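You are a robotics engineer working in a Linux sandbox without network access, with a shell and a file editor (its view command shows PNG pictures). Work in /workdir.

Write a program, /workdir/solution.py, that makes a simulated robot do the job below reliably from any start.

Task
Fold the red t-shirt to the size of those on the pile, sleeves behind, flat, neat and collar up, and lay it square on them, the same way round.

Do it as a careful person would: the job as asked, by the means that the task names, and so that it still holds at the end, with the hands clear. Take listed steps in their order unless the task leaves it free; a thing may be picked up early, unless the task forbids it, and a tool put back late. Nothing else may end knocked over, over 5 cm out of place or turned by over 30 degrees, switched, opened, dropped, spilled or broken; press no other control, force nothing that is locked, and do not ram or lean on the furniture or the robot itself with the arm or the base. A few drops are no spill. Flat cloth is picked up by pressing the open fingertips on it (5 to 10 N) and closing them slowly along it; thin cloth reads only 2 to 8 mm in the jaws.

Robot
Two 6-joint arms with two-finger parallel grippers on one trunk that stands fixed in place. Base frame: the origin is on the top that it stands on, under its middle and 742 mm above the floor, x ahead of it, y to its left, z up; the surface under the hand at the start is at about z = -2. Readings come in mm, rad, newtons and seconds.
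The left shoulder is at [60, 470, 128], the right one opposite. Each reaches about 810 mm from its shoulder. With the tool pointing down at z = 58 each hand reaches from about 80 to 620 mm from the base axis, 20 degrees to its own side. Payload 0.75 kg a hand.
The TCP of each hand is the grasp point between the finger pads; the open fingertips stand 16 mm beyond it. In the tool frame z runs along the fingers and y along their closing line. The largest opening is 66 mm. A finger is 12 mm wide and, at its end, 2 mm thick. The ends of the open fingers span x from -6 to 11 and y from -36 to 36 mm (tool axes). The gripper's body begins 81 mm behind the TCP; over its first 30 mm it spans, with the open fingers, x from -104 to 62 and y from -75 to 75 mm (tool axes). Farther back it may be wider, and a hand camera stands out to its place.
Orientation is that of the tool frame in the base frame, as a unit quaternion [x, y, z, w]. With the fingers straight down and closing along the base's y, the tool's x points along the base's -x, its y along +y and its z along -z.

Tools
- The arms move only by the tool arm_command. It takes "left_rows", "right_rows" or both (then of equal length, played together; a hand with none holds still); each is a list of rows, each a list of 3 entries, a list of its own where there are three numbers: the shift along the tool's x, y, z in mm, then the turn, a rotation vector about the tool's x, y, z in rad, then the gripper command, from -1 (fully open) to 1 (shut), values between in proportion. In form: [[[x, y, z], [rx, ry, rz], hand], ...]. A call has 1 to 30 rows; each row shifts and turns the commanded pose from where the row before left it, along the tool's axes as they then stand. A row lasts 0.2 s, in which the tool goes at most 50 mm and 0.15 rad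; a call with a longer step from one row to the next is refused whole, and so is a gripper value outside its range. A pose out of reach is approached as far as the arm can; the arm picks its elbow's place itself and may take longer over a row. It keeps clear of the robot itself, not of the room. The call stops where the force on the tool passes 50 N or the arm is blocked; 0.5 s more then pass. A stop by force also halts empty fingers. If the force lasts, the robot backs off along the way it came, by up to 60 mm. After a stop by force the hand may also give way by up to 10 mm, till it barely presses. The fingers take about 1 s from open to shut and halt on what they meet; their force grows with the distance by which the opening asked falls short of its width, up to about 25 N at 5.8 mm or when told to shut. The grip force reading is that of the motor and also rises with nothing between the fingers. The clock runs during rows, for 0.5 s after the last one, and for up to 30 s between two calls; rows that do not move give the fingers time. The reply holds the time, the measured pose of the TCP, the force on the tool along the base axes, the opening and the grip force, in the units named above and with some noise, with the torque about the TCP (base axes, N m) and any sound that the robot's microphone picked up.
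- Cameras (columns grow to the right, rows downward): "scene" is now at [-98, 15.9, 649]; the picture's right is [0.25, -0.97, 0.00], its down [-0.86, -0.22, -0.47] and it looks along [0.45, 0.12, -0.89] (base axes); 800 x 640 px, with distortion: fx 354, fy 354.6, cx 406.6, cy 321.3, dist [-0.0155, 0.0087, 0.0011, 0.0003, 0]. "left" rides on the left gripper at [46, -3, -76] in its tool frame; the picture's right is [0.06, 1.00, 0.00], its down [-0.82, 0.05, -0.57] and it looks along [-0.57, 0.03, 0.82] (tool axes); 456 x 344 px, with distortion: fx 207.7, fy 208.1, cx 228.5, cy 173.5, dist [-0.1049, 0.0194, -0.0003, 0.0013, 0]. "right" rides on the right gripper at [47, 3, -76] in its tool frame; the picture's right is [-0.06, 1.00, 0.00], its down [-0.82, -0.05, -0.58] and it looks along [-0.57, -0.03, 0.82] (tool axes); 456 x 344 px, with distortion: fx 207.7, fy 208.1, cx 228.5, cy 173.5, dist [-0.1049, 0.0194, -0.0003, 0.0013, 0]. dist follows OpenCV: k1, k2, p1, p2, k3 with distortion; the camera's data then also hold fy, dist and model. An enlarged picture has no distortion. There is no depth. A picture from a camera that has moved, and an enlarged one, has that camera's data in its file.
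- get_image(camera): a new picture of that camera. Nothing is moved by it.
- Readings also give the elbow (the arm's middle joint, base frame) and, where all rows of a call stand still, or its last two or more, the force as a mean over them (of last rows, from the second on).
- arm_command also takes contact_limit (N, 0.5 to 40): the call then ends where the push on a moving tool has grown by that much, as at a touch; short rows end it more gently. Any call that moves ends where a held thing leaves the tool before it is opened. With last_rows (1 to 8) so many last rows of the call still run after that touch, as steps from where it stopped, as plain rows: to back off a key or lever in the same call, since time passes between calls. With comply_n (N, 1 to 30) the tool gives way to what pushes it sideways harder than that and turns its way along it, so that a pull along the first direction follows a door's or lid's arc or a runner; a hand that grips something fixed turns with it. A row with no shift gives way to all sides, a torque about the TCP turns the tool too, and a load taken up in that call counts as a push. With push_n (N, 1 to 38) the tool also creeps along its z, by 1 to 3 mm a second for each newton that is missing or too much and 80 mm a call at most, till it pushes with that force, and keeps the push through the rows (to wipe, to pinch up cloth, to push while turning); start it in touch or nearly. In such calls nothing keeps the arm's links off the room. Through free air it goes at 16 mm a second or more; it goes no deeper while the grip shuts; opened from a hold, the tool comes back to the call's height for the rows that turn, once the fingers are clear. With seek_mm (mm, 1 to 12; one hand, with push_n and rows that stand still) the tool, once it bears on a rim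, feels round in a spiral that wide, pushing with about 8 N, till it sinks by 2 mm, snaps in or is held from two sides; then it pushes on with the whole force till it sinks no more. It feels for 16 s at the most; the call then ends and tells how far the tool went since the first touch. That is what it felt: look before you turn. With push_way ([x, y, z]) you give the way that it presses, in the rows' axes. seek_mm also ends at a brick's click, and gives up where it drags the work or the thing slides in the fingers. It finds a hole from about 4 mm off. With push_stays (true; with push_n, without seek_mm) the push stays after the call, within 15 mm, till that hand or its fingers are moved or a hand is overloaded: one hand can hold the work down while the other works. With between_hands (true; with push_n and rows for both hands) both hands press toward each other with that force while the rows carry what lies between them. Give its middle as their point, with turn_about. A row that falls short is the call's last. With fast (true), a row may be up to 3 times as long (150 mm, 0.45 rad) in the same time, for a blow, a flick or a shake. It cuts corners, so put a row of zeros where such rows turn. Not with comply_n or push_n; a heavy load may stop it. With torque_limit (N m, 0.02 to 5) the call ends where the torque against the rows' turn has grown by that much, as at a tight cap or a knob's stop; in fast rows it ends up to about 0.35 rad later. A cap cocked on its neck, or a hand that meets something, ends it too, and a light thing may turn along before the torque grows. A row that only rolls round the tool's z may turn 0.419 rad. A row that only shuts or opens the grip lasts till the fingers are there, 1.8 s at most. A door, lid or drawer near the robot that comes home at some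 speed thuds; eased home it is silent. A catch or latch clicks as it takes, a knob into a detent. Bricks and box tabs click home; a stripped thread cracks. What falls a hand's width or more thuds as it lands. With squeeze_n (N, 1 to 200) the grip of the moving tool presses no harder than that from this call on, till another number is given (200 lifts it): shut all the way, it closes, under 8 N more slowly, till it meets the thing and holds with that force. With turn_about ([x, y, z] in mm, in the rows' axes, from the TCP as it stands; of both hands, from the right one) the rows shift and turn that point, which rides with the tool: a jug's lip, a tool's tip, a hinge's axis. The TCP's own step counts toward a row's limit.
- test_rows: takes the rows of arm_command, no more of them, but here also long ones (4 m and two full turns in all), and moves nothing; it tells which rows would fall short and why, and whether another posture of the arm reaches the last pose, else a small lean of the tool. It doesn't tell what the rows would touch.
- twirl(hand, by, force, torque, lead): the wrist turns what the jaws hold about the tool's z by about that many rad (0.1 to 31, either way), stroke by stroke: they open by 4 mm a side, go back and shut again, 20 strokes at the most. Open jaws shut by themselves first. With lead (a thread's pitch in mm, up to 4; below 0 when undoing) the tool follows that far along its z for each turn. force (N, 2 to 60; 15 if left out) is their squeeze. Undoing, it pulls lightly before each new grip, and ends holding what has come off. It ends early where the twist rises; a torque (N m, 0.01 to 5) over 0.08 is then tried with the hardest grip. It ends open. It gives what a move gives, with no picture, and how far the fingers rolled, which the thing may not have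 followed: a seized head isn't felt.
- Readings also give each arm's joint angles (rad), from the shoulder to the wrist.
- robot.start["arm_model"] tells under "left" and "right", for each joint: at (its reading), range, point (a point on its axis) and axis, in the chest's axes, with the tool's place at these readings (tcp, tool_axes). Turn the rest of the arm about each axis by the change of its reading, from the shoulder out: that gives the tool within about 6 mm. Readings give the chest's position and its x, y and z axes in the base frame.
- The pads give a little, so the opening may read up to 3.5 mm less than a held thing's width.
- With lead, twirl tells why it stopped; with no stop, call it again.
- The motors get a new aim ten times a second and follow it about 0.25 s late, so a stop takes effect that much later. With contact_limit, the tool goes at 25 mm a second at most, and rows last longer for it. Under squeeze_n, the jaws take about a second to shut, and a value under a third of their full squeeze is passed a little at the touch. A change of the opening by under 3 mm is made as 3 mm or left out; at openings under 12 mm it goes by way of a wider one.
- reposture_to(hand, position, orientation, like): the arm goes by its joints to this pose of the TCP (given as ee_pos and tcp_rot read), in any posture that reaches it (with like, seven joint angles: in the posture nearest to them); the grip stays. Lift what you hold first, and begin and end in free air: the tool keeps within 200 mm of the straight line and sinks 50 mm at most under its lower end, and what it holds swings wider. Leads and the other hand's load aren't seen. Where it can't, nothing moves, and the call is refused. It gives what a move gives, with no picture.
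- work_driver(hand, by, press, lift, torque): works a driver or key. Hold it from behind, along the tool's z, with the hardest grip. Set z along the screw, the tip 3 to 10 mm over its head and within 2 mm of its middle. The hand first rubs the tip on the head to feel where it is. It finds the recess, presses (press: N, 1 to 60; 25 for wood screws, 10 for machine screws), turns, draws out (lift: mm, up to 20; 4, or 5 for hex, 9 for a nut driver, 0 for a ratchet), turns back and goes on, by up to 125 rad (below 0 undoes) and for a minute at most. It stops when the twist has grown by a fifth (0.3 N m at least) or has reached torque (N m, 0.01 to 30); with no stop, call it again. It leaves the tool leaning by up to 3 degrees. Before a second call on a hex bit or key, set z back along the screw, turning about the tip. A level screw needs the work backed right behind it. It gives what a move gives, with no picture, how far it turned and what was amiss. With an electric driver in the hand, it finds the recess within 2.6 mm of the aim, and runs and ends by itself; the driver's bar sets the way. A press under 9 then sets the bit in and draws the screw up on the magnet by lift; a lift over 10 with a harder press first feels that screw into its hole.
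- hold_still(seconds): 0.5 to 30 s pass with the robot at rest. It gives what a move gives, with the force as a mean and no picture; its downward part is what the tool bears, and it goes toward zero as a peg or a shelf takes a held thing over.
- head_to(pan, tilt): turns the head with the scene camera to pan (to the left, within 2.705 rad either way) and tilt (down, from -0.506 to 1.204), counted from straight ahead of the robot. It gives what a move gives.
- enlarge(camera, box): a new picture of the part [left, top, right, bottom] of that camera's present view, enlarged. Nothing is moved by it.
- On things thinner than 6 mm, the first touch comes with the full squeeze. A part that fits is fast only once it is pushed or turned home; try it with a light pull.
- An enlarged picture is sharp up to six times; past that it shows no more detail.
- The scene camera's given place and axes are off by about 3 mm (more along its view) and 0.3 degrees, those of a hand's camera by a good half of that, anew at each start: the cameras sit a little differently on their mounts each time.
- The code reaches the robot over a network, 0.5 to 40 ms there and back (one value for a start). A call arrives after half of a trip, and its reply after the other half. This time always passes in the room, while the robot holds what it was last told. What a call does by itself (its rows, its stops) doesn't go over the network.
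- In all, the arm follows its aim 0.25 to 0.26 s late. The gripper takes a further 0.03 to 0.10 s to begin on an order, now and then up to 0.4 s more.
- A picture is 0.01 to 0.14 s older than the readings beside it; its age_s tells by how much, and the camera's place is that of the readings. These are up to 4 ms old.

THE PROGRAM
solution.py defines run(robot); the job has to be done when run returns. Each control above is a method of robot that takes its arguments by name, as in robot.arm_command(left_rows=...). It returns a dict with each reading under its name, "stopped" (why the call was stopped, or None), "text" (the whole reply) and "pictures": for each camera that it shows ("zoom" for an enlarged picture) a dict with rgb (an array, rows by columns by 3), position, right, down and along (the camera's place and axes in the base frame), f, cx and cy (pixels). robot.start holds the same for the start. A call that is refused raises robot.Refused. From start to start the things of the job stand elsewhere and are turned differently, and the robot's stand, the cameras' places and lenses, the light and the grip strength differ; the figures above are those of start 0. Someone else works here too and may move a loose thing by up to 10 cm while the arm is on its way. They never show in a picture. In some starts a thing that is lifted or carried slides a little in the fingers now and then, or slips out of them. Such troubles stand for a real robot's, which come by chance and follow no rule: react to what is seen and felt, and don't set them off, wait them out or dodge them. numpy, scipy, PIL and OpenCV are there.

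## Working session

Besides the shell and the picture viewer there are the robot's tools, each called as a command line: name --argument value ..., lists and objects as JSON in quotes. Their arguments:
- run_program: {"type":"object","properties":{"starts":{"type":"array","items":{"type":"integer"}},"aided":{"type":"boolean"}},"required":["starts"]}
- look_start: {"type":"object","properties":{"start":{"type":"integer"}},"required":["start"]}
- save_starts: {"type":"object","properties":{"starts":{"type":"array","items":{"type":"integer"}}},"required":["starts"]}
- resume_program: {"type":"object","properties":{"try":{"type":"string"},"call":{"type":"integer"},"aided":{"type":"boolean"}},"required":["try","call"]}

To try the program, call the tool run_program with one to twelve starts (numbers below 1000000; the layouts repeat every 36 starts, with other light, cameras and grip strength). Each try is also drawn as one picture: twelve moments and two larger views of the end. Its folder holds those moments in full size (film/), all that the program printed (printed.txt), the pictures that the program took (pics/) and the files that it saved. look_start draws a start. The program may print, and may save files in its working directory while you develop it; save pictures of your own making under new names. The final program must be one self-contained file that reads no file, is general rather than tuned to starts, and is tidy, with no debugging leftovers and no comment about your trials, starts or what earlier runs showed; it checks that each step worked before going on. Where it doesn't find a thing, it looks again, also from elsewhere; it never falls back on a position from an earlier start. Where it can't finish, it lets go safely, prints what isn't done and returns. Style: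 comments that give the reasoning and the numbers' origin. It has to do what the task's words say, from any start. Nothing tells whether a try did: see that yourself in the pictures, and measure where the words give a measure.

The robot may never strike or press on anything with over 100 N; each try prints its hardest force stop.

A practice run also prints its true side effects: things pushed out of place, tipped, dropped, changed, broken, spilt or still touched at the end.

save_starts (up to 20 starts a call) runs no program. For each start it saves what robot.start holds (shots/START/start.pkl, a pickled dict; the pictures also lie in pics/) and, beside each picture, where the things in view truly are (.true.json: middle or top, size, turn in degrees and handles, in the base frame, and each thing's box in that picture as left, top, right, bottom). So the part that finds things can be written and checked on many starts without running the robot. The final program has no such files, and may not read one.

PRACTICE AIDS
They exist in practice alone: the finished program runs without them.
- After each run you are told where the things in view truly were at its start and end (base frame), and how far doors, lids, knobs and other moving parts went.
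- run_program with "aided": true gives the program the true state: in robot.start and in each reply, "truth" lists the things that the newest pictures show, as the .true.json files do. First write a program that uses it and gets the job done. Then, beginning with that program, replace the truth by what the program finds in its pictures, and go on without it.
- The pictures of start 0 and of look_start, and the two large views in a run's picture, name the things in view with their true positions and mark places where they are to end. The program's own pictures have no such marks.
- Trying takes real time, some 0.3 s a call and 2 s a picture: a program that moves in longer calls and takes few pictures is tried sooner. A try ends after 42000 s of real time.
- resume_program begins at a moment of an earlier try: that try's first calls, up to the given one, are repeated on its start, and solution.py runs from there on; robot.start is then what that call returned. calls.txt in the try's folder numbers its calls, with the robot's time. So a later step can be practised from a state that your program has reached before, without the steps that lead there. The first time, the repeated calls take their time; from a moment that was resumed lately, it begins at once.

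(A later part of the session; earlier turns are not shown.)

```bash
cd /workdir && cat src/a_base.py src/b_see.py
```

```text
"""Fold the red t-shirt and lay it on the pile.

The shirt is opened by lifting it at two corners and laying it down again, till
it lies flat, face down, collar toward the robot. Sides and sleeves are folded
onto its back and the hem up to the collar. The packet is then lifted by its
fold and turned over onto the pile, which brings the collar on top.

Lengths are in mm, angles in rad. A place on the table is a complex number
x + iy, a direction is one of length 1, and multiplying by it turns.
"""
from collections import namedtuple
from itertools import combinations, product
import re

import cv2
import numpy as np
from scipy.ndimage import gaussian_filter1d, maximum_filter1d
from scipy.spatial import cKDTree
from scipy.spatial.transform import Rotation

HANDS = ("left", "right")
SIDE = {"left": 1, "right": -1}

# The robot, from its description and its arm model.
SHOULDER = {"left": 60 + 470j, "right": 60 - 470j}
SHOULDER_Z = 128
UPPER_ARM, FOREARM = 306, 300
TCP_TO_TIP, WRIST_TO_TIP = 16, 216
# A little inside the joints' ends; the elbow keeps 0.43 rad from straight, where it would be weak and jerky.
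JOINT_RANGES = np.array([(-3, 3), (-1.5, 1.38), (0.43, 2.8), (-1.6, 1.6), (-1.7, 2.1), (-2.9, 2.9)])
EASY_ROLL, FULL_ROLL = 1.35, 2.6        # the joint ends at 3.1
FULL_OPENING = 66
MAST = -15 + 0j             # carries the scene camera
# Middles of balls of about 30 mm radius that cover the gripper's body (tool axes, from the tips).
BODY = np.array([(0, -50, -120), (0, 0, -120), (0, 50, -120), (35, 0, -105),
                 (-45, 0, -130), (-80, 0, -130), (0, 0, -175), (0, 0, -220)])

# The robot stands on the work top, so that is within about 1 cm of z = 0. This is near
# enough for the cameras; the fingers find the top by touch each time.
TABLE_Z = -4
PILE_HEIGHT = 36            # two folded shirts
TUB_HEIGHT = 70

# Half the outline of the flat shirt: along its axis from the collar + i * across.
# Collar tip, shoulder, upper and lower end of the cuff, armpit, hem corner.
HALF_SHIRT = np.array([51j, 8 + 60j, 105 + 243j, 187 + 198j, 172 + 158j, 430 + 157j])
CUFF, HEM = HALF_SHIRT[2], HALF_SHIRT[5]
CHEST = 165                 # from the collar tips to the middle of the print


class Failed(Exception):
    """A step did not work."""


# ------------------------------------------------------------------ geometry

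def unit(z):
    return z / np.maximum(np.abs(z), 1e-9)


def dot(a, b):
    return (a * np.conj(b)).real


def turn(angle):
    return np.exp(1j * angle)


def xy(places):
    return np.stack([np.real(places), np.imag(places)], axis=-1)


def xyz(places, z):
    return np.stack(np.broadcast_arrays(np.real(places), np.imag(places), z), axis=-1).astype(float)


def resample(line, spacing):
    """Evenly spaced points along a polyline."""
    line = np.asarray(line, complex)
    run = np.r_[0, np.cumsum(np.abs(np.diff(line)))]
    return np.interp(np.arange(0, run[-1], spacing), run, line)


def mirrored(half, spacing):
    """Points all round the shape of which `half` is the left half."""
    return resample(np.r_[half, np.conj(half)[::-1], half[0]], spacing)


def grid(low, high, spacing):
    """Points filling the rectangle between two corners."""
    return np.add.outer(np.arange(low.real, high.real + 1, spacing),
                        1j * np.arange(low.imag, high.imag + 1, spacing))


class Frame(namedtuple("Frame", "origin axis")):
    """A thing's own coordinates on the table. The length of `axis` is its scale."""

    def at(self, own):
        return self.origin + self.axis * own

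    def own(self, place):
        return (place - self.origin) / self.axis

    def along(self, distance):
        return Frame(self.at(distance), self.axis)

    @property
    def ahead(self):
        return unit(self.axis)


class Outline:
    """A closed outline on the table: anticlockwise points with their outward normals."""

    SPACING = 2

    def __init__(self, ring, height):
        self.height = height
        self.area = (np.conj(ring) * np.roll(ring, -1)).imag.sum() / 2
        if self.area < 0:
            ring, self.area = ring[::-1], -self.area
        ring = gaussian_filter1d(ring, 1.5, mode="wrap")
        self.points = resample(np.r_[ring, ring[0]], self.SPACING)
        self.normals = -1j * unit(np.roll(self.points, -2) - np.roll(self.points, 2))
        self.tree = cKDTree(xy(self.points))

    def distance(self, places):
        return self.tree.query(xy(places))[0]

    def covers(self, places):
        nearest = self.tree.query(xy(places))[1]
        return dot(places - self.points[nearest], self.normals[nearest]) < 0

    def filled(self):
        corners = [complex(*corner) for corner in (self.tree.mins, self.tree.maxes)]
        places = grid(*corners, 10).ravel()
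        return np.r_[self.points, places[self.covers(places)]]

    def edge(self, near, direction, half_width=6):
        """Where the line through `near` leaves the shape going along `direction`."""
        own = (self.points - near) / direction
        hits = own.real[(np.abs(own.imag) < half_width) & (dot(self.normals, direction) > 0)]
        if not len(hits):
            raise Failed("the shirt's edge is not where it should be")
        closest = hits[np.argmin(np.abs(hits))]
        return near + direction * hits[np.abs(hits - closest) < 15].mean()

    def corners(self, leg=30):
        """(place, outward direction, bend) of each corner that points outward."""
        steps = leg // self.SPACING
        before = unit(self.points - np.roll(self.points, steps))
        after = unit(np.roll(self.points, -steps) - self.points)
        bend = np.angle(after / before)
        peaks = (bend == maximum_filter1d(bend, steps + 1, mode="wrap")) & (bend > 0.5)
        return [(self.points[i], unit(before[i] - after[i]), bend[i]) for i in np.flatnonzero(peaks)]

    def fit(self, shape, frame, weights=1.0, spread=(15, 0.1, 0.04)):
        """Shift, turn and scale `frame` a little, so that `shape`, given in it, lies on the outline.

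        `spread` is how much of each is to be expected. Points without a partner count less and less.
        """
        stiffness = np.diag(1 / np.array([spread[0], *spread]) ** 2)
        weights = np.broadcast_to(weights, shape.shape)
        weights = 2 * weights / weights.sum()       # as telling as eight points good to 2 mm
        change, fitted = np.zeros(4), frame
        for doubt in (30, 20, 20, 12, 12, 8, 8, 6, 6, 6):
            places = fitted.at(shape)
            gap, partner = self.tree.query(xy(places))
            normal, arm = self.normals[partner], places - fitted.origin
            slope = np.c_[normal.real, normal.imag, dot(1j * arm, normal), dot(arm, normal)]
            pull = slope.T * weights / (1 + (gap / doubt) ** 2) ** 2
            miss = dot(places - self.points[partner], normal)
            change -= np.linalg.solve(pull @ slope + stiffness, pull @ miss + stiffness @ change)
            fitted = Frame(frame.origin + complex(*change[:2]), frame.axis * np.exp(change[3] + 1j * change[2]))
        return fitted


# ------------------------------------------------------------------ pictures

class Picture:
    """A camera's picture, sorted into the colours of the things."""

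    def __init__(self, data):
        self.position = np.array(data["position"], float)
        self.axes = np.array([data["right"], data["down"], data["along"]], float)
        self.lens = np.array([[data["f"], 0, data["cx"]], [0, data.get("fy", data["f"]), data["cy"]], [0, 0, 1]])
        self.distortion = np.array(data.get("dist", np.zeros(5)), float)

        # The pale top is taken for white, which cancels the light's and the camera's colour cast.
        rgb = cv2.GaussianBlur(np.asarray(data["rgb"], np.float32), (0, 0), 0.8) + 4
        top, bottom = rgb.max(axis=2), rgb.min(axis=2)
        pale = (bottom > 0.6 * np.percentile(bottom, 97)) & (np.abs(np.log(rgb[..., 0] / rgb[..., 1])) < 0.25)
        white = np.median(rgb[pale], axis=0) if pale.mean() > 0.02 else np.full(3, top.max())
        r, g, b = cv2.split(rgb / white.astype(np.float32))
        self.light = (r + g + b) / 3
        self.black = np.maximum(r, g) < 0.42
        self.red = (r > 1.18 * g + 0.1) & (r > 1.2 * b)
        self.yellow = (g > 1.6 * b) & (r > 0.85 * g) & (g > 0.55) & ~self.red
        self.green = (g > 1.17 * r) & (g > 1.08 * b) & (g > 0.2)
        self.blue = (b > 1.15 * r + 0.15) & (b > g)
        self.black &= ~self.red

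    def pixels(self, points):
        seen = (np.reshape(points, (-1, 3)) - self.position) @ self.axes.T
        found = cv2.projectPoints(seen, np.zeros(3), np.zeros(3), self.lens, self.distortion)[0]
        return found.reshape(np.shape(points)[:-1] + (2,))

    def places(self, pixels, height):
        """Where the pixels' rays meet the level `height` above the table."""
        flat = cv2.undistortPoints(np.asarray(pixels, float).reshape(-1, 1, 2), self.lens, self.distortion)[:, 0]
        rays = np.c_[flat, np.ones(len(flat))] @ self.axes
        reach = (TABLE_Z + height - self.position[2]) / np.minimum(rays[:, 2], -1e-3)
        return complex(*self.position[:2]) + reach * (rays[:, 0] + 1j * rays[:, 1])

    def sample(self, layer, places, height):
        """The values of `layer` at places in the room; zero outside the picture."""
        column, row = np.moveaxis(np.rint(self.pixels(xyz(places, TABLE_Z + height))).astype(int), -1, 0)
        inside = (row >= 0) & (row < layer.shape[0]) & (column >= 0) & (column < layer.shape[1])
        return layer[row * inside, column * inside] * inside

    @staticmethod
    def borders(mask):
        mask = cv2.morphologyEx(mask.astype(np.uint8), cv2.MORPH_OPEN, np.ones((3, 3)))
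        mask = cv2.morphologyEx(mask, cv2.MORPH_CLOSE, np.ones((3, 3)))
        rings = cv2.findContours(mask, cv2.RETR_EXTERNAL, cv2.CHAIN_APPROX_NONE)[0]
        return [ring[:, 0] for ring in rings if len(ring) > 60]

    def outline(self, mask, height):
        """The largest garment-sized patch of `mask` within the arms' reach, or None."""
        rings = [self.places(ring, height) for ring in self.borders(mask)]
        found = [Outline(ring, height) for ring in rings
                 if -100 < ring.mean().real < 620 and abs(ring.mean().imag) < 640
                 and np.abs(ring - ring.mean()).max() < 450]
        return max((o for o in found if o.area > 100 ** 2), key=lambda o: o.area, default=None)

    def shirt(self, height):
        return self.outline(self.red | self.yellow, height)

    def shirt_edge(self, height):
        """Places on the shirt's true edge: not where a finger or the picture's frame cuts it off."""
        hidden = cv2.morphologyEx(self.black.astype(np.uint8), cv2.MORPH_OPEN, np.ones((3, 3)))
        hidden[:len(hidden) // 3] = 0       # the fingers don't reach into the top third: that is shadow
        hidden[[0, -1]] = hidden[:, [0, -1]] = 1
        hidden = cv2.dilate(hidden, np.ones((11, 11)))
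        edge = [p for ring in self.borders(self.red | self.yellow) for p in ring if not hidden[p[1], p[0]]]
        return self.places(edge, height) if edge else np.zeros(0, complex)


# ------------------------------------------------------------------ recognising things

def find_square_end(outline, depth):
    """The frame, in its middle and pointing inward, of a straight edge as wide as the shirt's body,
    from which both sides run on squarely for `depth`. None if there is none."""
    corner = 1j * HEM.imag
    shape = resample([corner + depth, corner, -corner, -corner + depth], 6)
    best, best_miss = None, 6
    for (a, _, _), (b, _, _) in combinations(outline.corners(), 2):
        if 220 < abs(a - b) < 350:
            axis = 1j * unit(a - b)
            axis *= 1 if dot(axis, outline.points.mean() - a) > 0 else -1
            end = outline.fit(shape, Frame((a + b) / 2, axis), spread=(30, 0.2, 0.01))
            miss = np.sqrt(np.mean(outline.distance(end.at(shape)) ** 2))
            if miss < best_miss + 3 * (best is None) and 0.92 < abs(end.axis) < 1.08:
                best, best_miss = end, miss
    return best


def free_length(outline, hem):
    """How far up from the hem both sides are clear of the sleeves."""
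    own = hem.own(outline.points)
    return own.real[(np.abs(own.imag) > HEM.imag + 22) & (own.real > 60)].min(initial=260)


def find_chest(picture):
    """The direction toward the collar, if the print on the chest shows: a lemon with a leaf at its upper right."""
    lemon, leaf = picture.yellow, picture.green
    if lemon.sum() < 50:
        return None
    places = picture.places(np.argwhere(lemon)[:, ::-1], 8)
    middle = complex(np.median(places.real), np.median(places.imag))
    around = middle + grid(-70 - 70j, 70 + 70j, 2)
    lemon, leaf = (around[picture.sample(mask, around, 8)] for mask in (lemon, leaf))
    if 4 * len(lemon) < 2500 or 4 * len(leaf) < 100:
        return None
    return Frame(lemon.mean(), unit(leaf.mean() - lemon.mean()) * turn(0.6))


def find_hem_corners(outline, chest):
    """Both corners of the hem, if it lies open: the ends of a straight edge below the chest or of a square end."""
    hem = find_square_end(outline, 130) or chest and chest.along(CHEST - HEM.real)
    if hem is None:
        return None
    corners = [corner for corner in outline.corners() if corner[2] > 0.9]
    expected = hem.at(1j * HEM.imag * np.array([1, -1]))
    found = [min(corners, key=lambda corner: abs(corner[0] - place)) for place in expected if corners]
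    places = np.array([corner[0] for corner in found])
    if (found and np.abs(places - expected).max() < 90 and 250 < abs(places[0] - places[1]) < 340
            and outline.distance(resample(places, 10)).max() < 30):
        return found
    return None


def find_flat(outline, chest):
    """If the shirt lies flat, face up and collar away from the robot: the frame of the line on which to lift it
    for halving. The print tells where that is, even if the hem or the collar is curled."""
    hem = chest and find_square_end(outline, 190)
    if hem is None or hem.ahead.real < 0.7 or hem.own(outline.points).real.max() < 370:
        return None
    waist = hem.own(chest.origin).real - 40
    if abs(hem.own(chest.origin) - (HEM.real - CHEST)) > 45 or free_length(outline, hem) < waist + 10:
        return None
    return Frame(hem.at(waist), hem.ahead)


Halved = namedtuple("Halved", "frame length")


def find_halved(outline, chest, laid):
    """The halved shirt: the frame in the middle of its fold, and the length from there to the collar tips."""
    corner = 1j * HEM.imag
    fold = outline.fit(resample([corner + 25, corner, -corner, -corner + 25], 6), laid.along(-15), spread=(30, 0.2, 0.03))
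    fold = Frame(fold.origin, fold.ahead)
    own = fold.own(outline.points)
    return Halved(fold, own.real[np.abs(own.imag) < 70].max())


class Box(namedtuple("Box", "frame length width")):
    """A folded shirt: its frame lies in its middle and points along its length."""

    def filled(self, margin=0):
        corner = complex(self.length / 2 + margin, self.width / 2 + margin)
        return self.frame.at(grid(-corner, corner, 10)).ravel()


def fit_box(outline, about):
    """The rectangle whose sides the outline follows, lengthwise within 45 degrees of `about`."""
    # Raised to the fourth power, the directions of all four sides agree.
    sides = unit(np.roll(outline.points, 20) - outline.points) / about
    axis = about * turn(np.angle(np.sum(sides ** 4)) / 4)
    ends = [np.percentile(dot(outline.points, way)[dot(outline.normals, way) > 0.7], 70)
            for way in axis * np.array([1, -1, 1j, -1j])]
    middle = axis * complex(ends[0] - ends[1], ends[2] - ends[3]) / 2
    return Box(Frame(middle, axis), ends[0] + ends[1], ends[2] + ends[3])


def find_pile(picture):
    """The top shirt of the pile, with its frame pointing to its collar, or None."""
    outline = picture.outline(picture.green, PILE_HEIGHT - 10)
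    if outline is None:
        return None
    box = fit_box(outline, 1)
    if box.width > box.length:
        box = fit_box(outline, 1j * box.frame.axis)
    # The collar's band and shadow make one end's middle much less even than the other's.
    band = grid(box.length / 2 - 75 - 20j, box.length / 2 - 22 + 20j, 2)
    contrast = [picture.sample(picture.light, box.frame.at(end * band), PILE_HEIGHT).mean(axis=1).std()
                for end in (1, -1)]
    axis = box.frame.axis * (1 if contrast[0] > contrast[1] else -1)
    return box._replace(frame=Frame(box.frame.origin, axis))


def find_tub(picture):
    """Places covered by the tub. Only under it is there blue both at table and at rim height."""
    places = grid(100 - 700j, 760 + 760j, 10)
    covered = picture.sample(picture.blue, places, 0) & picture.sample(picture.blue, places, TUB_HEIGHT)
    covered = cv2.morphologyEx(covered.astype(np.uint8), cv2.MORPH_CLOSE, np.ones((5, 5)))
    covered = cv2.morphologyEx(covered, cv2.MORPH_OPEN, np.ones((5, 5)))
    return places[cv2.dilate(covered, np.ones((5, 5))) > 0]     # the rim is wider than the foot
```

```bash
cd /workdir && cat src/c_arms.py
```

```text
# ------------------------------------------------------------------ poses of the hands

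def orientation(facing, lean=0j):
    """Fingers down, the tool's -x along `facing`; then the fingertips lean toward `lean`, by its length."""
    upright = np.array([[-facing.real, -facing.imag, 0], [-facing.imag, facing.real, 0], [0, 0, -1]])
    return Rotation.from_rotvec([lean.imag, -lean.real, 0]).as_matrix() @ upright


class Pose(namedtuple("Pose", "place z rot opening")):
    """Where the fingertips are, how the tool is turned and how far it is open."""

    def moved(self, by=0, up=0, **changes):
        return self._replace(place=self.place + by, z=self.z + up, **changes)

    def point(self, in_tool):
        return xyz(self.place, self.z) + np.asarray(in_tool) @ self.rot.T

    @property
    def facing(self):
        return unit(complex(self.rot[1, 1] - self.rot[0, 0], -self.rot[1, 0] - self.rot[0, 1]))

    @property
    def lean(self):
        return np.arccos(np.clip(-self.rot[2, 2], -1, 1))


def joints(hand, pose):
    """Heading, upper arm from upright, elbow from straight, forearm's twist, wrist's bend and tool's roll."""
    x, y, z = pose.point((0, 0, -WRIST_TO_TIP)) - xyz(SHOULDER[hand], SHOULDER_Z)
    span = np.clip(np.linalg.norm((x, y, z)), 10, UPPER_ARM + FOREARM)
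    elbow = np.arccos((span ** 2 - UPPER_ARM ** 2 - FOREARM ** 2) / (2 * UPPER_ARM * FOREARM))
    heading, upper = np.arctan2(y, x), np.arctan2(np.hypot(x, y), z) - np.angle(UPPER_ARM + FOREARM * turn(elbow))
    tool = Rotation.from_euler("ZY", (heading, upper + elbow)).as_matrix().T @ pose.rot
    sideways = tool[0] + 1j * tool[1]
    twist = np.angle(sideways[2] ** 2) / 2
    sideways /= turn(twist)
    return np.array([heading, upper, elbow, twist, np.arctan2(sideways[2].real, tool[2, 2]),
                     np.arctan2(*sideways[:2].imag)])


def pose_of(hand, angles, opening):
    heading, upper, elbow = angles[:3]
    wrist = (UPPER_ARM + FOREARM * turn(elbow)) * turn(upper)      # up + i * outward
    rot = (Rotation.from_euler("ZY", (heading, upper + elbow)) * Rotation.from_euler("ZYZ", angles[3:])).as_matrix()
    x, y, z = WRIST_TO_TIP * rot[:, 2]
    return Pose(SHOULDER[hand] + wrist.imag * turn(heading) + complex(x, y), SHOULDER_Z + wrist.real + z, rot, opening)


def reachable(hand, pose):
    angles = joints(hand, pose)
    return np.all((JOINT_RANGES[:, 0] < angles) & (angles < JOINT_RANGES[:, 1]))


def clear_of_wall(pose):
    return pose.point(BODY)[:, 0].max() < FAR_LIMIT - 30


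def has_room(hand, pose):
    """Whether the forearm and the gripper's body keep clear of the mast and of the wall."""
    body = pose.point(BODY)[:, :2] @ (1, 1j)
    forearm = SHOULDER[hand] + np.linspace(0.5, 1, 11) * (body[-1] - SHOULDER[hand])
    return abs(pose.place - MAST) > 120 and np.abs(np.r_[body, forearm] - MAST).min() > 75 and clear_of_wall(pose)


def carrying(hand, place, z, facing, opening=0, lean=0j):
    """The pose at a place; it leans farther away from the shoulder only if the reach asks for that."""
    away = unit(place - SHOULDER[hand])
    for more in np.arange(0, 1.7 - abs(lean), 0.05):
        pose = Pose(place, z, orientation(facing, lean + more * away), opening)
        if reachable(hand, pose) and clear_of_wall(pose):
            return pose
    if abs(lean) > 0.05:
        return carrying(hand, place, z, facing, opening, 0.6 * lean)
    raise Failed(f"the {hand} hand does not reach far enough")


def apart(poses):
    left, right = (pose.point(BODY) for pose in poses)
    return np.linalg.norm(left[:, None] - right, axis=2).min() > 90


def carrying_both(places, z, facings, tilt=0j):
    """Poses for the left and the right hand side by side, their bodies leaning apart as far as they must."""
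    inward = unit(places[1] - places[0])
    for lean in np.arange(0, 1.3, 0.1):
        poses = [carrying(hand, place, z, facing, 0, tilt + lean * inward * SIDE[hand])
                 for hand, place, facing in zip(HANDS, places, facings)]
        if apart(poses):
            return poses
    raise Failed("the hands would meet")


def withdrawn(hand, pose, distance):
    """The pose drawn back along the fingers, and leaning away from the shoulder if the reach asks for that."""
    x, y, z = -distance * pose.rot[:, 2]
    lean = pose.lean * unit(complex(*pose.rot[:2, 2]))
    return carrying(hand, pose.place + complex(x, y), pose.z + max(z, distance / 2), pose.facing, pose.opening, lean)


# A pinch on the cloth's edge: one finger on the cloth and one, `outward` of it, on the table, so that
# all layers come between them. `slack` is how far the closing line may be turned from `outward`.
# The hand faces to the side of `facing`, or else away from its shoulder.
Grip = namedtuple("Grip", "place outward opening slack facing", defaults=[None])


def pinching(hand, grip):
    """(cost, pose) for each way to make a pinch. Both fingertips stay level, so that both bear."""
    away = grip.facing or grip.place - SHOULDER[hand]
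    ways = []
    for twist, lean in product(np.linspace(-1, 1, 7) * grip.slack, np.arange(0, 1.01, 0.05)):
        facing = 1j * grip.outward * turn(twist)
        facing *= 1 if dot(facing, away) > 0 else -1
        # The fingers' ends span x from -6 to 11; leaning, they bear on the corner at 11.
        bearing = 2.5 + 6 * min(1, lean / 0.3)
        pose = Pose(grip.place + bearing * facing, TABLE_Z, orientation(facing, lean * facing), grip.opening)
        if has_room(hand, pose) and reachable(hand, pose) and reachable(hand, pose.moved(up=45)):
            ways.append((lean + 0.7 * abs(twist), pose))
    return ways


def plan_pinch(grips):
    """The most upright poses for one or two pinches that keep the hands apart, or None."""
    ways = product(*(pinching(hand, grip) for hand, grip in grips.items()))
    for way in sorted(ways, key=lambda way: sum(cost ** 2 for cost, _ in way)):
        poses = [pose for _, pose in way]
        if len(poses) == 1 or apart(poses):
            return dict(zip(grips, poses))
    return None


# ------------------------------------------------------------------ moving

class Arms:
    """Turns way points into rows. Rows count from the commanded pose, so that is kept here as `aim`."""

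    def __init__(self, robot):
        self.robot = robot
        self.readings = robot.hold_still(seconds=0.5)
        self.aim = {hand: self.read(hand) for hand in HANDS}

    def read(self, hand):
        rot = Rotation.from_quat(self.readings[hand + "_tcp_rot"]).as_matrix()
        x, y, z = np.array(self.readings[hand + "_ee_pos"]) + TCP_TO_TIP * rot[:, 2]
        return Pose(complex(x, y), z, rot, min(self.readings[hand + "_opening"], FULL_OPENING))

    def holds(self, hand):
        """Empty jaws read 0; one ply of the shirt reads about 1 mm."""
        return self.aim[hand].opening == 0 and self.read(hand).opening > 0.6

    def move(self, ways, step=46, **options):
        """Go through each hand's list of poses, both hands in step. Returns the hand that touched, if any."""
        tracks = {hand: [self.aim[hand]] for hand in ways}
        legs = list(zip(*ways.values()))
        for goals, stride in zip(legs, np.broadcast_to(step, len(legs))):
            starts = [track[-1] for track in tracks.values()]
            turns = [Rotation.from_matrix(a.rot.T @ b.rot).as_rotvec() for a, b in zip(starts, goals)]
            longest = max(np.hypot(abs(b.place - a.place), b.z - a.z) for a, b in zip(starts, goals))
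            count = int(np.ceil(max(1, longest / stride, np.linalg.norm(turns, axis=1).max() / 0.147)))
            for track, a, b, spin in zip(tracks.values(), starts, goals, turns):
                track += [Pose(a.place + part * (b.place - a.place), a.z + part * (b.z - a.z),
                               a.rot @ Rotation.from_rotvec(part * spin).as_matrix(), b.opening)
                          for part in np.arange(1, count + 1) / count]
        for first in range(0, len(next(iter(tracks.values()))) - 1, 30):
            touched = self.play({hand: track[first:first + 31] for hand, track in tracks.items()}, options)
            if touched:
                return touched
        return None

    def play(self, tracks, options):
        rows = {hand + "_rows": [self.row(a, b) for a, b in zip(track, track[1:])] for hand, track in tracks.items()}
        self.readings = self.robot.arm_command(**rows, **options)
        stopped = self.readings["stopped"] or ""
        touch = re.search(r"\((\w+) hand\).*as much as was asked", stopped)
        short = re.search(r"\w+ hand out of reach.*(would meet|short by \d\d)", self.readings["text"])
        for hand, track in tracks.items():
            self.aim[hand] = track[-1]
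            if stopped or short:
                self.settle(hand)
        if short or stopped and not touch:
            raise Failed(stopped or short[0])
        return touch[1] if touch else None

    def settle(self, hand):
        """Count on from where the hand has really got to."""
        self.aim[hand] = self.read(hand)._replace(opening=self.aim[hand].opening)

    @staticmethod
    def row(a, b):
        tcp = (0, 0, -TCP_TO_TIP)
        return [(a.rot.T @ (b.point(tcp) - a.point(tcp))).tolist(),
                Rotation.from_matrix(a.rot.T @ b.rot).as_rotvec().tolist(),
                float(np.clip(1 - 2 * b.opening / FULL_OPENING, -1, 1))]

    def swing(self, hand, goal):
        """Way points on which all joints turn evenly, so that none meets its end; raised where they would dip."""
        start, parts, way = self.aim[hand], np.linspace(0, 1, 5)[1:-1], []
        for part in parts:
            angles = (1 - part) * joints(hand, start) + part * joints(hand, goal)
            pose, lowest = pose_of(hand, angles, goal.opening), start.z + part * (goal.z - start.z)
            while (pose.z < lowest or not clear_of_wall(pose)) and angles[1] > JOINT_RANGES[1, 0]:
                angles[1] -= 0.02
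                pose = pose_of(hand, angles, goal.opening)
            way.append(pose)
        return way + [goal]

    def approach(self, poses, distance=75):
        """Bring the empty hands to poses over the table, from `distance` behind them."""
        self.move({hand: self.swing(hand, withdrawn(hand, goal, distance)) + [goal] for hand, goal in poses.items()})

    def touch_down(self, hands, surface=TABLE_Z):
        """Lower the hands till they touch. Joint friction also sets off the stop, so high ones don't count."""
        hands = list(hands)
        for _ in range(10):
            touched = self.move({hand: [self.aim[hand]._replace(z=surface - 20)] for hand in hands},
                                step=5, contact_limit=5)
            if touched and self.read(touched).z < surface + 14 + 11 * np.sin(self.aim[touched].lean):
                hands.remove(touched)
            if not hands:
                return
            if not touched:
                break
        raise Failed("the fingers did not find the table")

    def pressed(self, hand):
        """The aim that makes a touching hand press with 5 to 10 N.

        The soft arm gives with the square of its reach, and a little outward too.
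        """
        out = self.aim[hand].place - SHOULDER[hand]
        depth = 2.5 + 1.1 * (abs(out) / 200) ** 2
        return self.aim[hand].moved(-0.4 * depth * unit(out))._replace(z=self.read(hand).z - depth)
```

```bash
cd /workdir && sed -n 1,260p src/d_job.py
```

```text
# ------------------------------------------------------------------ room on the table

FAR_LIMIT = 615             # the room's wall may stand just beyond this x
ROBOT_FEET = np.concatenate([grid(-50 - 50j, 50 + 50j, 10).ravel(),         # the camera's mast
                             grid(-100 + 360j, 170 + 600j, 10).ravel(),     # the arms' base plates
                             grid(-100 - 600j, 170 - 360j, 10).ravel()])


# The shirt is laid on the pile by both hands. Here both reach all of the pile, each from a good side.
BERTH = Frame(275 - 240j, turn(-0.5))
WORKPLACE = Frame(225 + 200j, turn(-0.8))


def crowding(obstacles, places, margin=25):
    """How badly `places` come within `margin` of the obstacles (a cKDTree)."""
    gap = obstacles.query(xy(places), distance_upper_bound=margin)[0]
    return np.sum((1 - np.minimum(gap, margin) / margin) ** 2)


def choose_workplace(obstacles):
    """Where to lay the halved shirt: the frame in the middle of its fold, pointing to its collar.

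    It lies aslant, left of the pile's berth, so that the right hand still reaches its left shoulder.
    """
    shape = mirrored(np.array([-30 + 190j, 115 + 230j, 215 + 160j]), 10)

    def cost(frame):
        return (30 * crowding(obstacles, frame.at(shape), 20) + abs(frame.origin - WORKPLACE.origin)
                + 200 * abs(np.angle(frame.axis / WORKPLACE.axis)))

    return min((Frame(WORKPLACE.origin + shift, WORKPLACE.axis * turn(angle))
                for shift in grid(-30 - 40j, 30 + 0j, 10).ravel() for angle in (-0.1, 0, 0.1)), key=cost)


def choose_bed(obstacles):
    """Where to lay the shirt out flat: the frame in the middle of its hem, pointing to its collar."""
    shape = mirrored(np.array([-20 + 190j, 40 + 190j, 60 + 160j, 250 + 160j, 330 + 215j, 430 + 150j]), 10)

    def cost(frame):
        return (30 * crowding(obstacles, frame.at(shape), 30) + 0.5 * abs(frame.origin - (140 + 120j))
                + 100 * abs(np.angle(frame.axis) + 0.1))

    beds = [Frame(origin, turn(angle)) for origin in grid(140 + 60j, 160 + 180j, 10).ravel()
            for angle in np.arange(-0.3, 0.11, 0.1)]
    return min((bed for bed in beds if abs(bed.at(-155j) - MAST) > 135), key=cost)


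def choose_landing(obstacles, span):
    """Where to end a lay of the half-open shirt: the frame between two hands `span` apart."""
    shape = mirrored(np.array([35 + 1j * (span / 2 + 45), -50 + 1j * (span / 2 + 45), -130 + 180j, -320 + 165j]), 10)

    def cost(frame):
        return (30 * crowding(obstacles, frame.at(shape), 30) + abs(frame.origin.real - 520)
                + 0.3 * abs(frame.origin.imag - 60) + 150 * abs(np.angle(frame.axis)))

    return min((Frame(origin, turn(angle)) for origin in grid(440 - 40j, 530 + 200j, 10).ravel()
                for angle in np.arange(-0.3, 0.31, 0.1)), key=cost)


# ------------------------------------------------------------------ sliding the pile

FRICTION_RADIUS = 76        # the mean distance of the pile's underside from its middle


def near(frame, goal, distance, angle):
    return abs(frame.origin - goal.origin) < distance and abs(np.angle(frame.axis / goal.axis)) < angle


class Push:
    """Pushes that take a box from one frame to another along an arc. The frames may hold arrays.

    The box stays against both fingertips if the line of its friction on the table passes between them.
    """

    def __init__(self, box, start, goal):
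        self.box, self.start = box, start
        self.angle = np.angle(goal.axis / start.axis)
        self.way = start.own(goal.origin) * turn(-self.angle / 2) / np.sinc(self.angle / 2 / np.pi) + 1e-6
        self.inward = turn(np.round(np.angle(self.way) * 2 / np.pi) * np.pi / 2)
        corner = complex(box.length, box.width) / 2 / self.inward
        self.depth, breadth = np.abs(corner.real), np.abs(corner.imag)
        slant = np.angle(self.way / self.inward)
        line = -FRICTION_RADIUS ** 2 * self.angle / dot(self.way, self.inward) - self.depth * np.tan(slant)
        self.offset = np.clip(line, 52 - breadth, breadth - 52)        # both fingers well within the side
        travel = np.abs(self.way + 1j * self.angle * self.inward * (1j * self.offset - self.depth))
        self.cost = np.where((np.abs(slant) < 0.6) & (np.abs(line) < breadth - 35),
                             150 + travel + 400 * slant ** 2 + 0.02 * line ** 2, np.inf)

    def poses(self, obstacles, leans):
        """The right hand's way, or None if something is in it. The hand leans, so that only its tips touch."""
        parts = np.linspace(0, 1, 7)
        frames = [Frame(self.start.at(part * self.way * np.sinc(angle / 2 / np.pi) * turn(angle / 2)),
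                        self.start.axis * turn(angle)) for part, angle in zip(parts, parts * self.angle)]
        # The tips come down 30 mm from the pile, which gives by about 12 mm before it slides.
        stations = [(frames[0], 30)] + [(frame, -12) for frame in frames] + [(frames[-1], 20)]
        tips = np.array([frame.at(self.inward * complex(-self.depth - gap, self.offset)) for frame, gap in stations])
        ways = np.array([frame.axis * self.inward for frame, _ in stations])
        met = [crowding(obstacles, self.box._replace(frame=frame).filled(), 10) for frame in frames[::2]]
        if max(met) > met[0] or crowding(obstacles, np.r_[tips + 36j * ways, tips - 36j * ways], 15):
            return None
        for lean, facing in product(leans, (1, -1)):
            poses = [Pose(tip, TABLE_Z, orientation(facing * way, lean * way), FULL_OPENING)
                     for tip, way in zip(tips, ways)]
            if all(reachable("right", pose) and has_room("right", pose) for pose in poses):
                wrist_flips = np.abs(np.diff([joints("right", pose) for pose in poses], axis=0)).max() > 1
                if not wrist_flips:
                    return poses
        return None


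def plan_slide(box, goal, leeway, obstacles):
    """The hand's way for the first of the one or two pushes that take a box to `goal`, or None."""
    shifts, angles = np.array(list(product(np.r_[0, leeway * turn(np.arange(6) * np.pi / 3)], (-0.1, 0, 0.1)))).T
    ends = Frame(goal.origin + shifts, goal.axis * turn(angles.real))
    amiss = 2 * np.abs(shifts) + 200 * np.abs(angles)
    places = (box.frame.origin + goal.origin) / 2 + grid(-160 - 160j, 160 + 160j, 20).ravel()
    axes = box.frame.axis * (goal.axis / box.frame.axis) ** np.linspace(0, 1, 5)
    stops = Frame(*np.array([*zip(*ends), *product(places, axes)]).T)
    onward = Push(box, Frame(stops.origin[:, None], stops.axis[:, None]), ends).cost
    np.fill_diagonal(onward, 0)     # the first stops are the ends themselves
    onward += amiss
    costs = Push(box, box.frame, stops).cost + onward.min(axis=1)
    for leans, i in product([(0.55, 0.45, 0.35), (0.2, 0.1)], np.argsort(costs)[:np.isfinite(costs).sum()]):
        k = onward[i].argmin()
        stop, end = Frame(stops.origin[i], stops.axis[i]), Frame(ends.origin[k], ends.axis[k])
        poses = Push(box, box.frame, stop).poses(obstacles, leans)
        if poses and (i == k or Push(box, stop, end).poses(obstacles, leans)):
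            return poses
    return None


# ------------------------------------------------------------------ the job

GAZES = [(0.15, 0.95), (-0.35, 0.95), (0.6, 0.95), (0.0, 1.2)]      # the first takes in the whole top
HANG_Z = 470                # the shirt, 430 long, hangs free from here
MOST_LAYS = 10
CREASE = 78
ZIGZAG = [(105, 355, 0), (-105, 145, 0.7), (-40, 55, 0.7), (45, 38, 0.7), (74, 27, 0.7)]


class Job:
    def __init__(self, robot):
        self.robot = robot
        self.arms = Arms(robot)
        self.gaze = None
        self.home = None        # where the pile stood before it was slid
        self.laid_at = []       # where the hands last let go of the hanging shirt

    # ---- looking

    def picture(self, camera):
        return Picture(self.robot.get_image(camera=camera)["pictures"][camera])

    def close_up(self, overview, places, height):
        pixels = overview.pixels(xyz(places, TABLE_Z + height))
        size = overview.red.shape[::-1]
        box = np.r_[np.maximum(pixels.min(axis=0) - 20, 0), np.minimum(pixels.max(axis=0) + 20, size)]
        return Picture(self.robot.enlarge(camera="scene", box=box.astype(int).tolist())["pictures"]["zoom"])

    def search(self, name, find):
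        """Look round till `find` finds its thing in a picture. Returns both."""
        for gaze in GAZES:
            if gaze != self.gaze:
                self.robot.head_to(pan=gaze[0], tilt=gaze[1])
                self.gaze = gaze
            picture = self.picture("scene")
            found = find(picture)
            if found is not None:
                return picture, found
        raise Failed(f"{name} is nowhere to be seen")

    def see_shirt(self, height=3):
        """The shirt's outline, taking its edge to lie `height` above the table, and the picture it is from."""
        overview, rough = self.search("the red t-shirt", lambda picture: picture.shirt(height))
        picture = self.close_up(overview, rough.points, height)
        return picture.shirt(height) or rough, picture

    def see_pile(self):
        overview, rough = self.search("the pile", find_pile)
        return find_pile(self.close_up(overview, rough.filled(30), PILE_HEIGHT)) or rough

    def survey(self):
        """Note what stands on the table, or is to stand there."""
        picture, pile = self.search("the pile", find_pile)
        self.obstacles = cKDTree(xy(np.r_[pile.filled(12), find_tub(picture), ROBOT_FEET]))
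        self.taken = cKDTree(np.r_[self.obstacles.data, xy(pile._replace(frame=BERTH).filled(12))])

    def park(self, hands=HANDS, aside=470):
        """Take the hands out of the camera's view of the table."""
        ways = {}
        for hand in hands:
            now, place = self.arms.aim[hand], complex(250, SIDE[hand] * aside)
            facing = turn(-np.clip(joints(hand, now)[5], -EASY_ROLL, EASY_ROLL))
            ways[hand] = self.arms.swing(hand, carrying(hand, place, 230, facing, now.opening))
        self.arms.move(ways)
        for hand in hands:
            self.arms.settle(hand)

    # ---- pinching

    def sight(self, hand, grip, outline, floor):
        """How far the grip's place lies, for this hand, from where the scene camera saw it; None if unseen.

        The hand's readings and the scene camera are each up to 1 cm off, but the hand's own camera
        is true to its fingers. So the edge that it sees is matched to the outline.
        """
        edge = self.picture(hand).shirt_edge(floor - TABLE_Z + outline.height) - grip.place
        edge = np.unique(np.round(edge[np.abs(edge) < 100] / 2) * 2)
        weights = np.exp(-(np.abs(edge) / 55) ** 2)
        if weights.sum() < 8:
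            return None
        match = outline.fit(edge, Frame(grip.place, 1), weights, spread=(12, 0.05, 0.04))
        agreeing = np.average(outline.distance(match.at(edge)) < 6 + outline.height / 3, weights=weights)
        return match.own(grip.place) if agreeing > 0.5 and abs(match.own(grip.place)) < 35 else None

    def pinch(self, grips, outline):
        """Pinch the shirt's edge with one hand or both."""
        arms, poses = self.arms, plan_pinch(grips)
        if poses is None:
            raise Failed("the shirt's edge is out of reach")
        hover = 27 + outline.height
        arms.approach({hand: pose.moved(up=hover) for hand, pose in poses.items()})
        shifts = {hand: self.sight(hand, grip, outline, TABLE_Z) for hand, grip in grips.items()}
        if None in shifts.values():
            raise Failed("the shirt no longer lies as it was seen")
        empty = list(grips)
        for deeper in (0, 4, 8):
            goals = {hand: poses[hand].moved(shifts[hand] - deeper * grips[hand].outward, hover - 10,
                                             opening=grips[hand].opening + 2 * deeper) for hand in empty}
            arms.move({hand: [goal] for hand, goal in goals.items()})
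            arms.touch_down(empty)
            arms.move({hand: [arms.pressed(hand).moved(up=-deeper / 3)] for hand in empty})
            self.correct({hand: goal.place - shifts[hand] for hand, goal in goals.items()}, grips, outline, shifts)
            arms.move({hand: [arms.aim[hand].moved(opening=0)] for hand in empty}, squeeze_n=24)
            empty = [hand for hand in empty if not arms.holds(hand)]
            if not empty:
                return shifts
            arms.move({hand: [goals[hand].moved(opening=0), goals[hand]] for hand in empty})
        raise Failed("the fingers did not get hold of the cloth")

    def correct(self, wanted, grips, outline, shifts):
        """With the fingertips down their height is certain: look again, and set them down anew if they are off."""
        arms = self.arms
        for _ in range(2):
            ways = {}
            for hand, place in wanted.items():
                now, aim = arms.read(hand), arms.aim[hand]
                shift = self.sight(hand, grips[hand], outline, now.z - 11 * np.sin(now.lean) - outline.height / 3)
                shifts[hand] = shifts[hand] if shift is None else shift
                error = place + shifts[hand] - now.place
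                own = error / grips[hand].outward
                if abs(own.real) > 4 or abs(own.imag) > 6:
                    lifted = aim._replace(z=now.z + 20 + outline.height)
                    ways[hand] = [lifted, lifted.moved(error), aim.moved(error)]
            if not ways:
                return
            arms.move(ways, step=[46, 10, 14])
            wanted = {hand: wanted[hand] for hand in ways}
```

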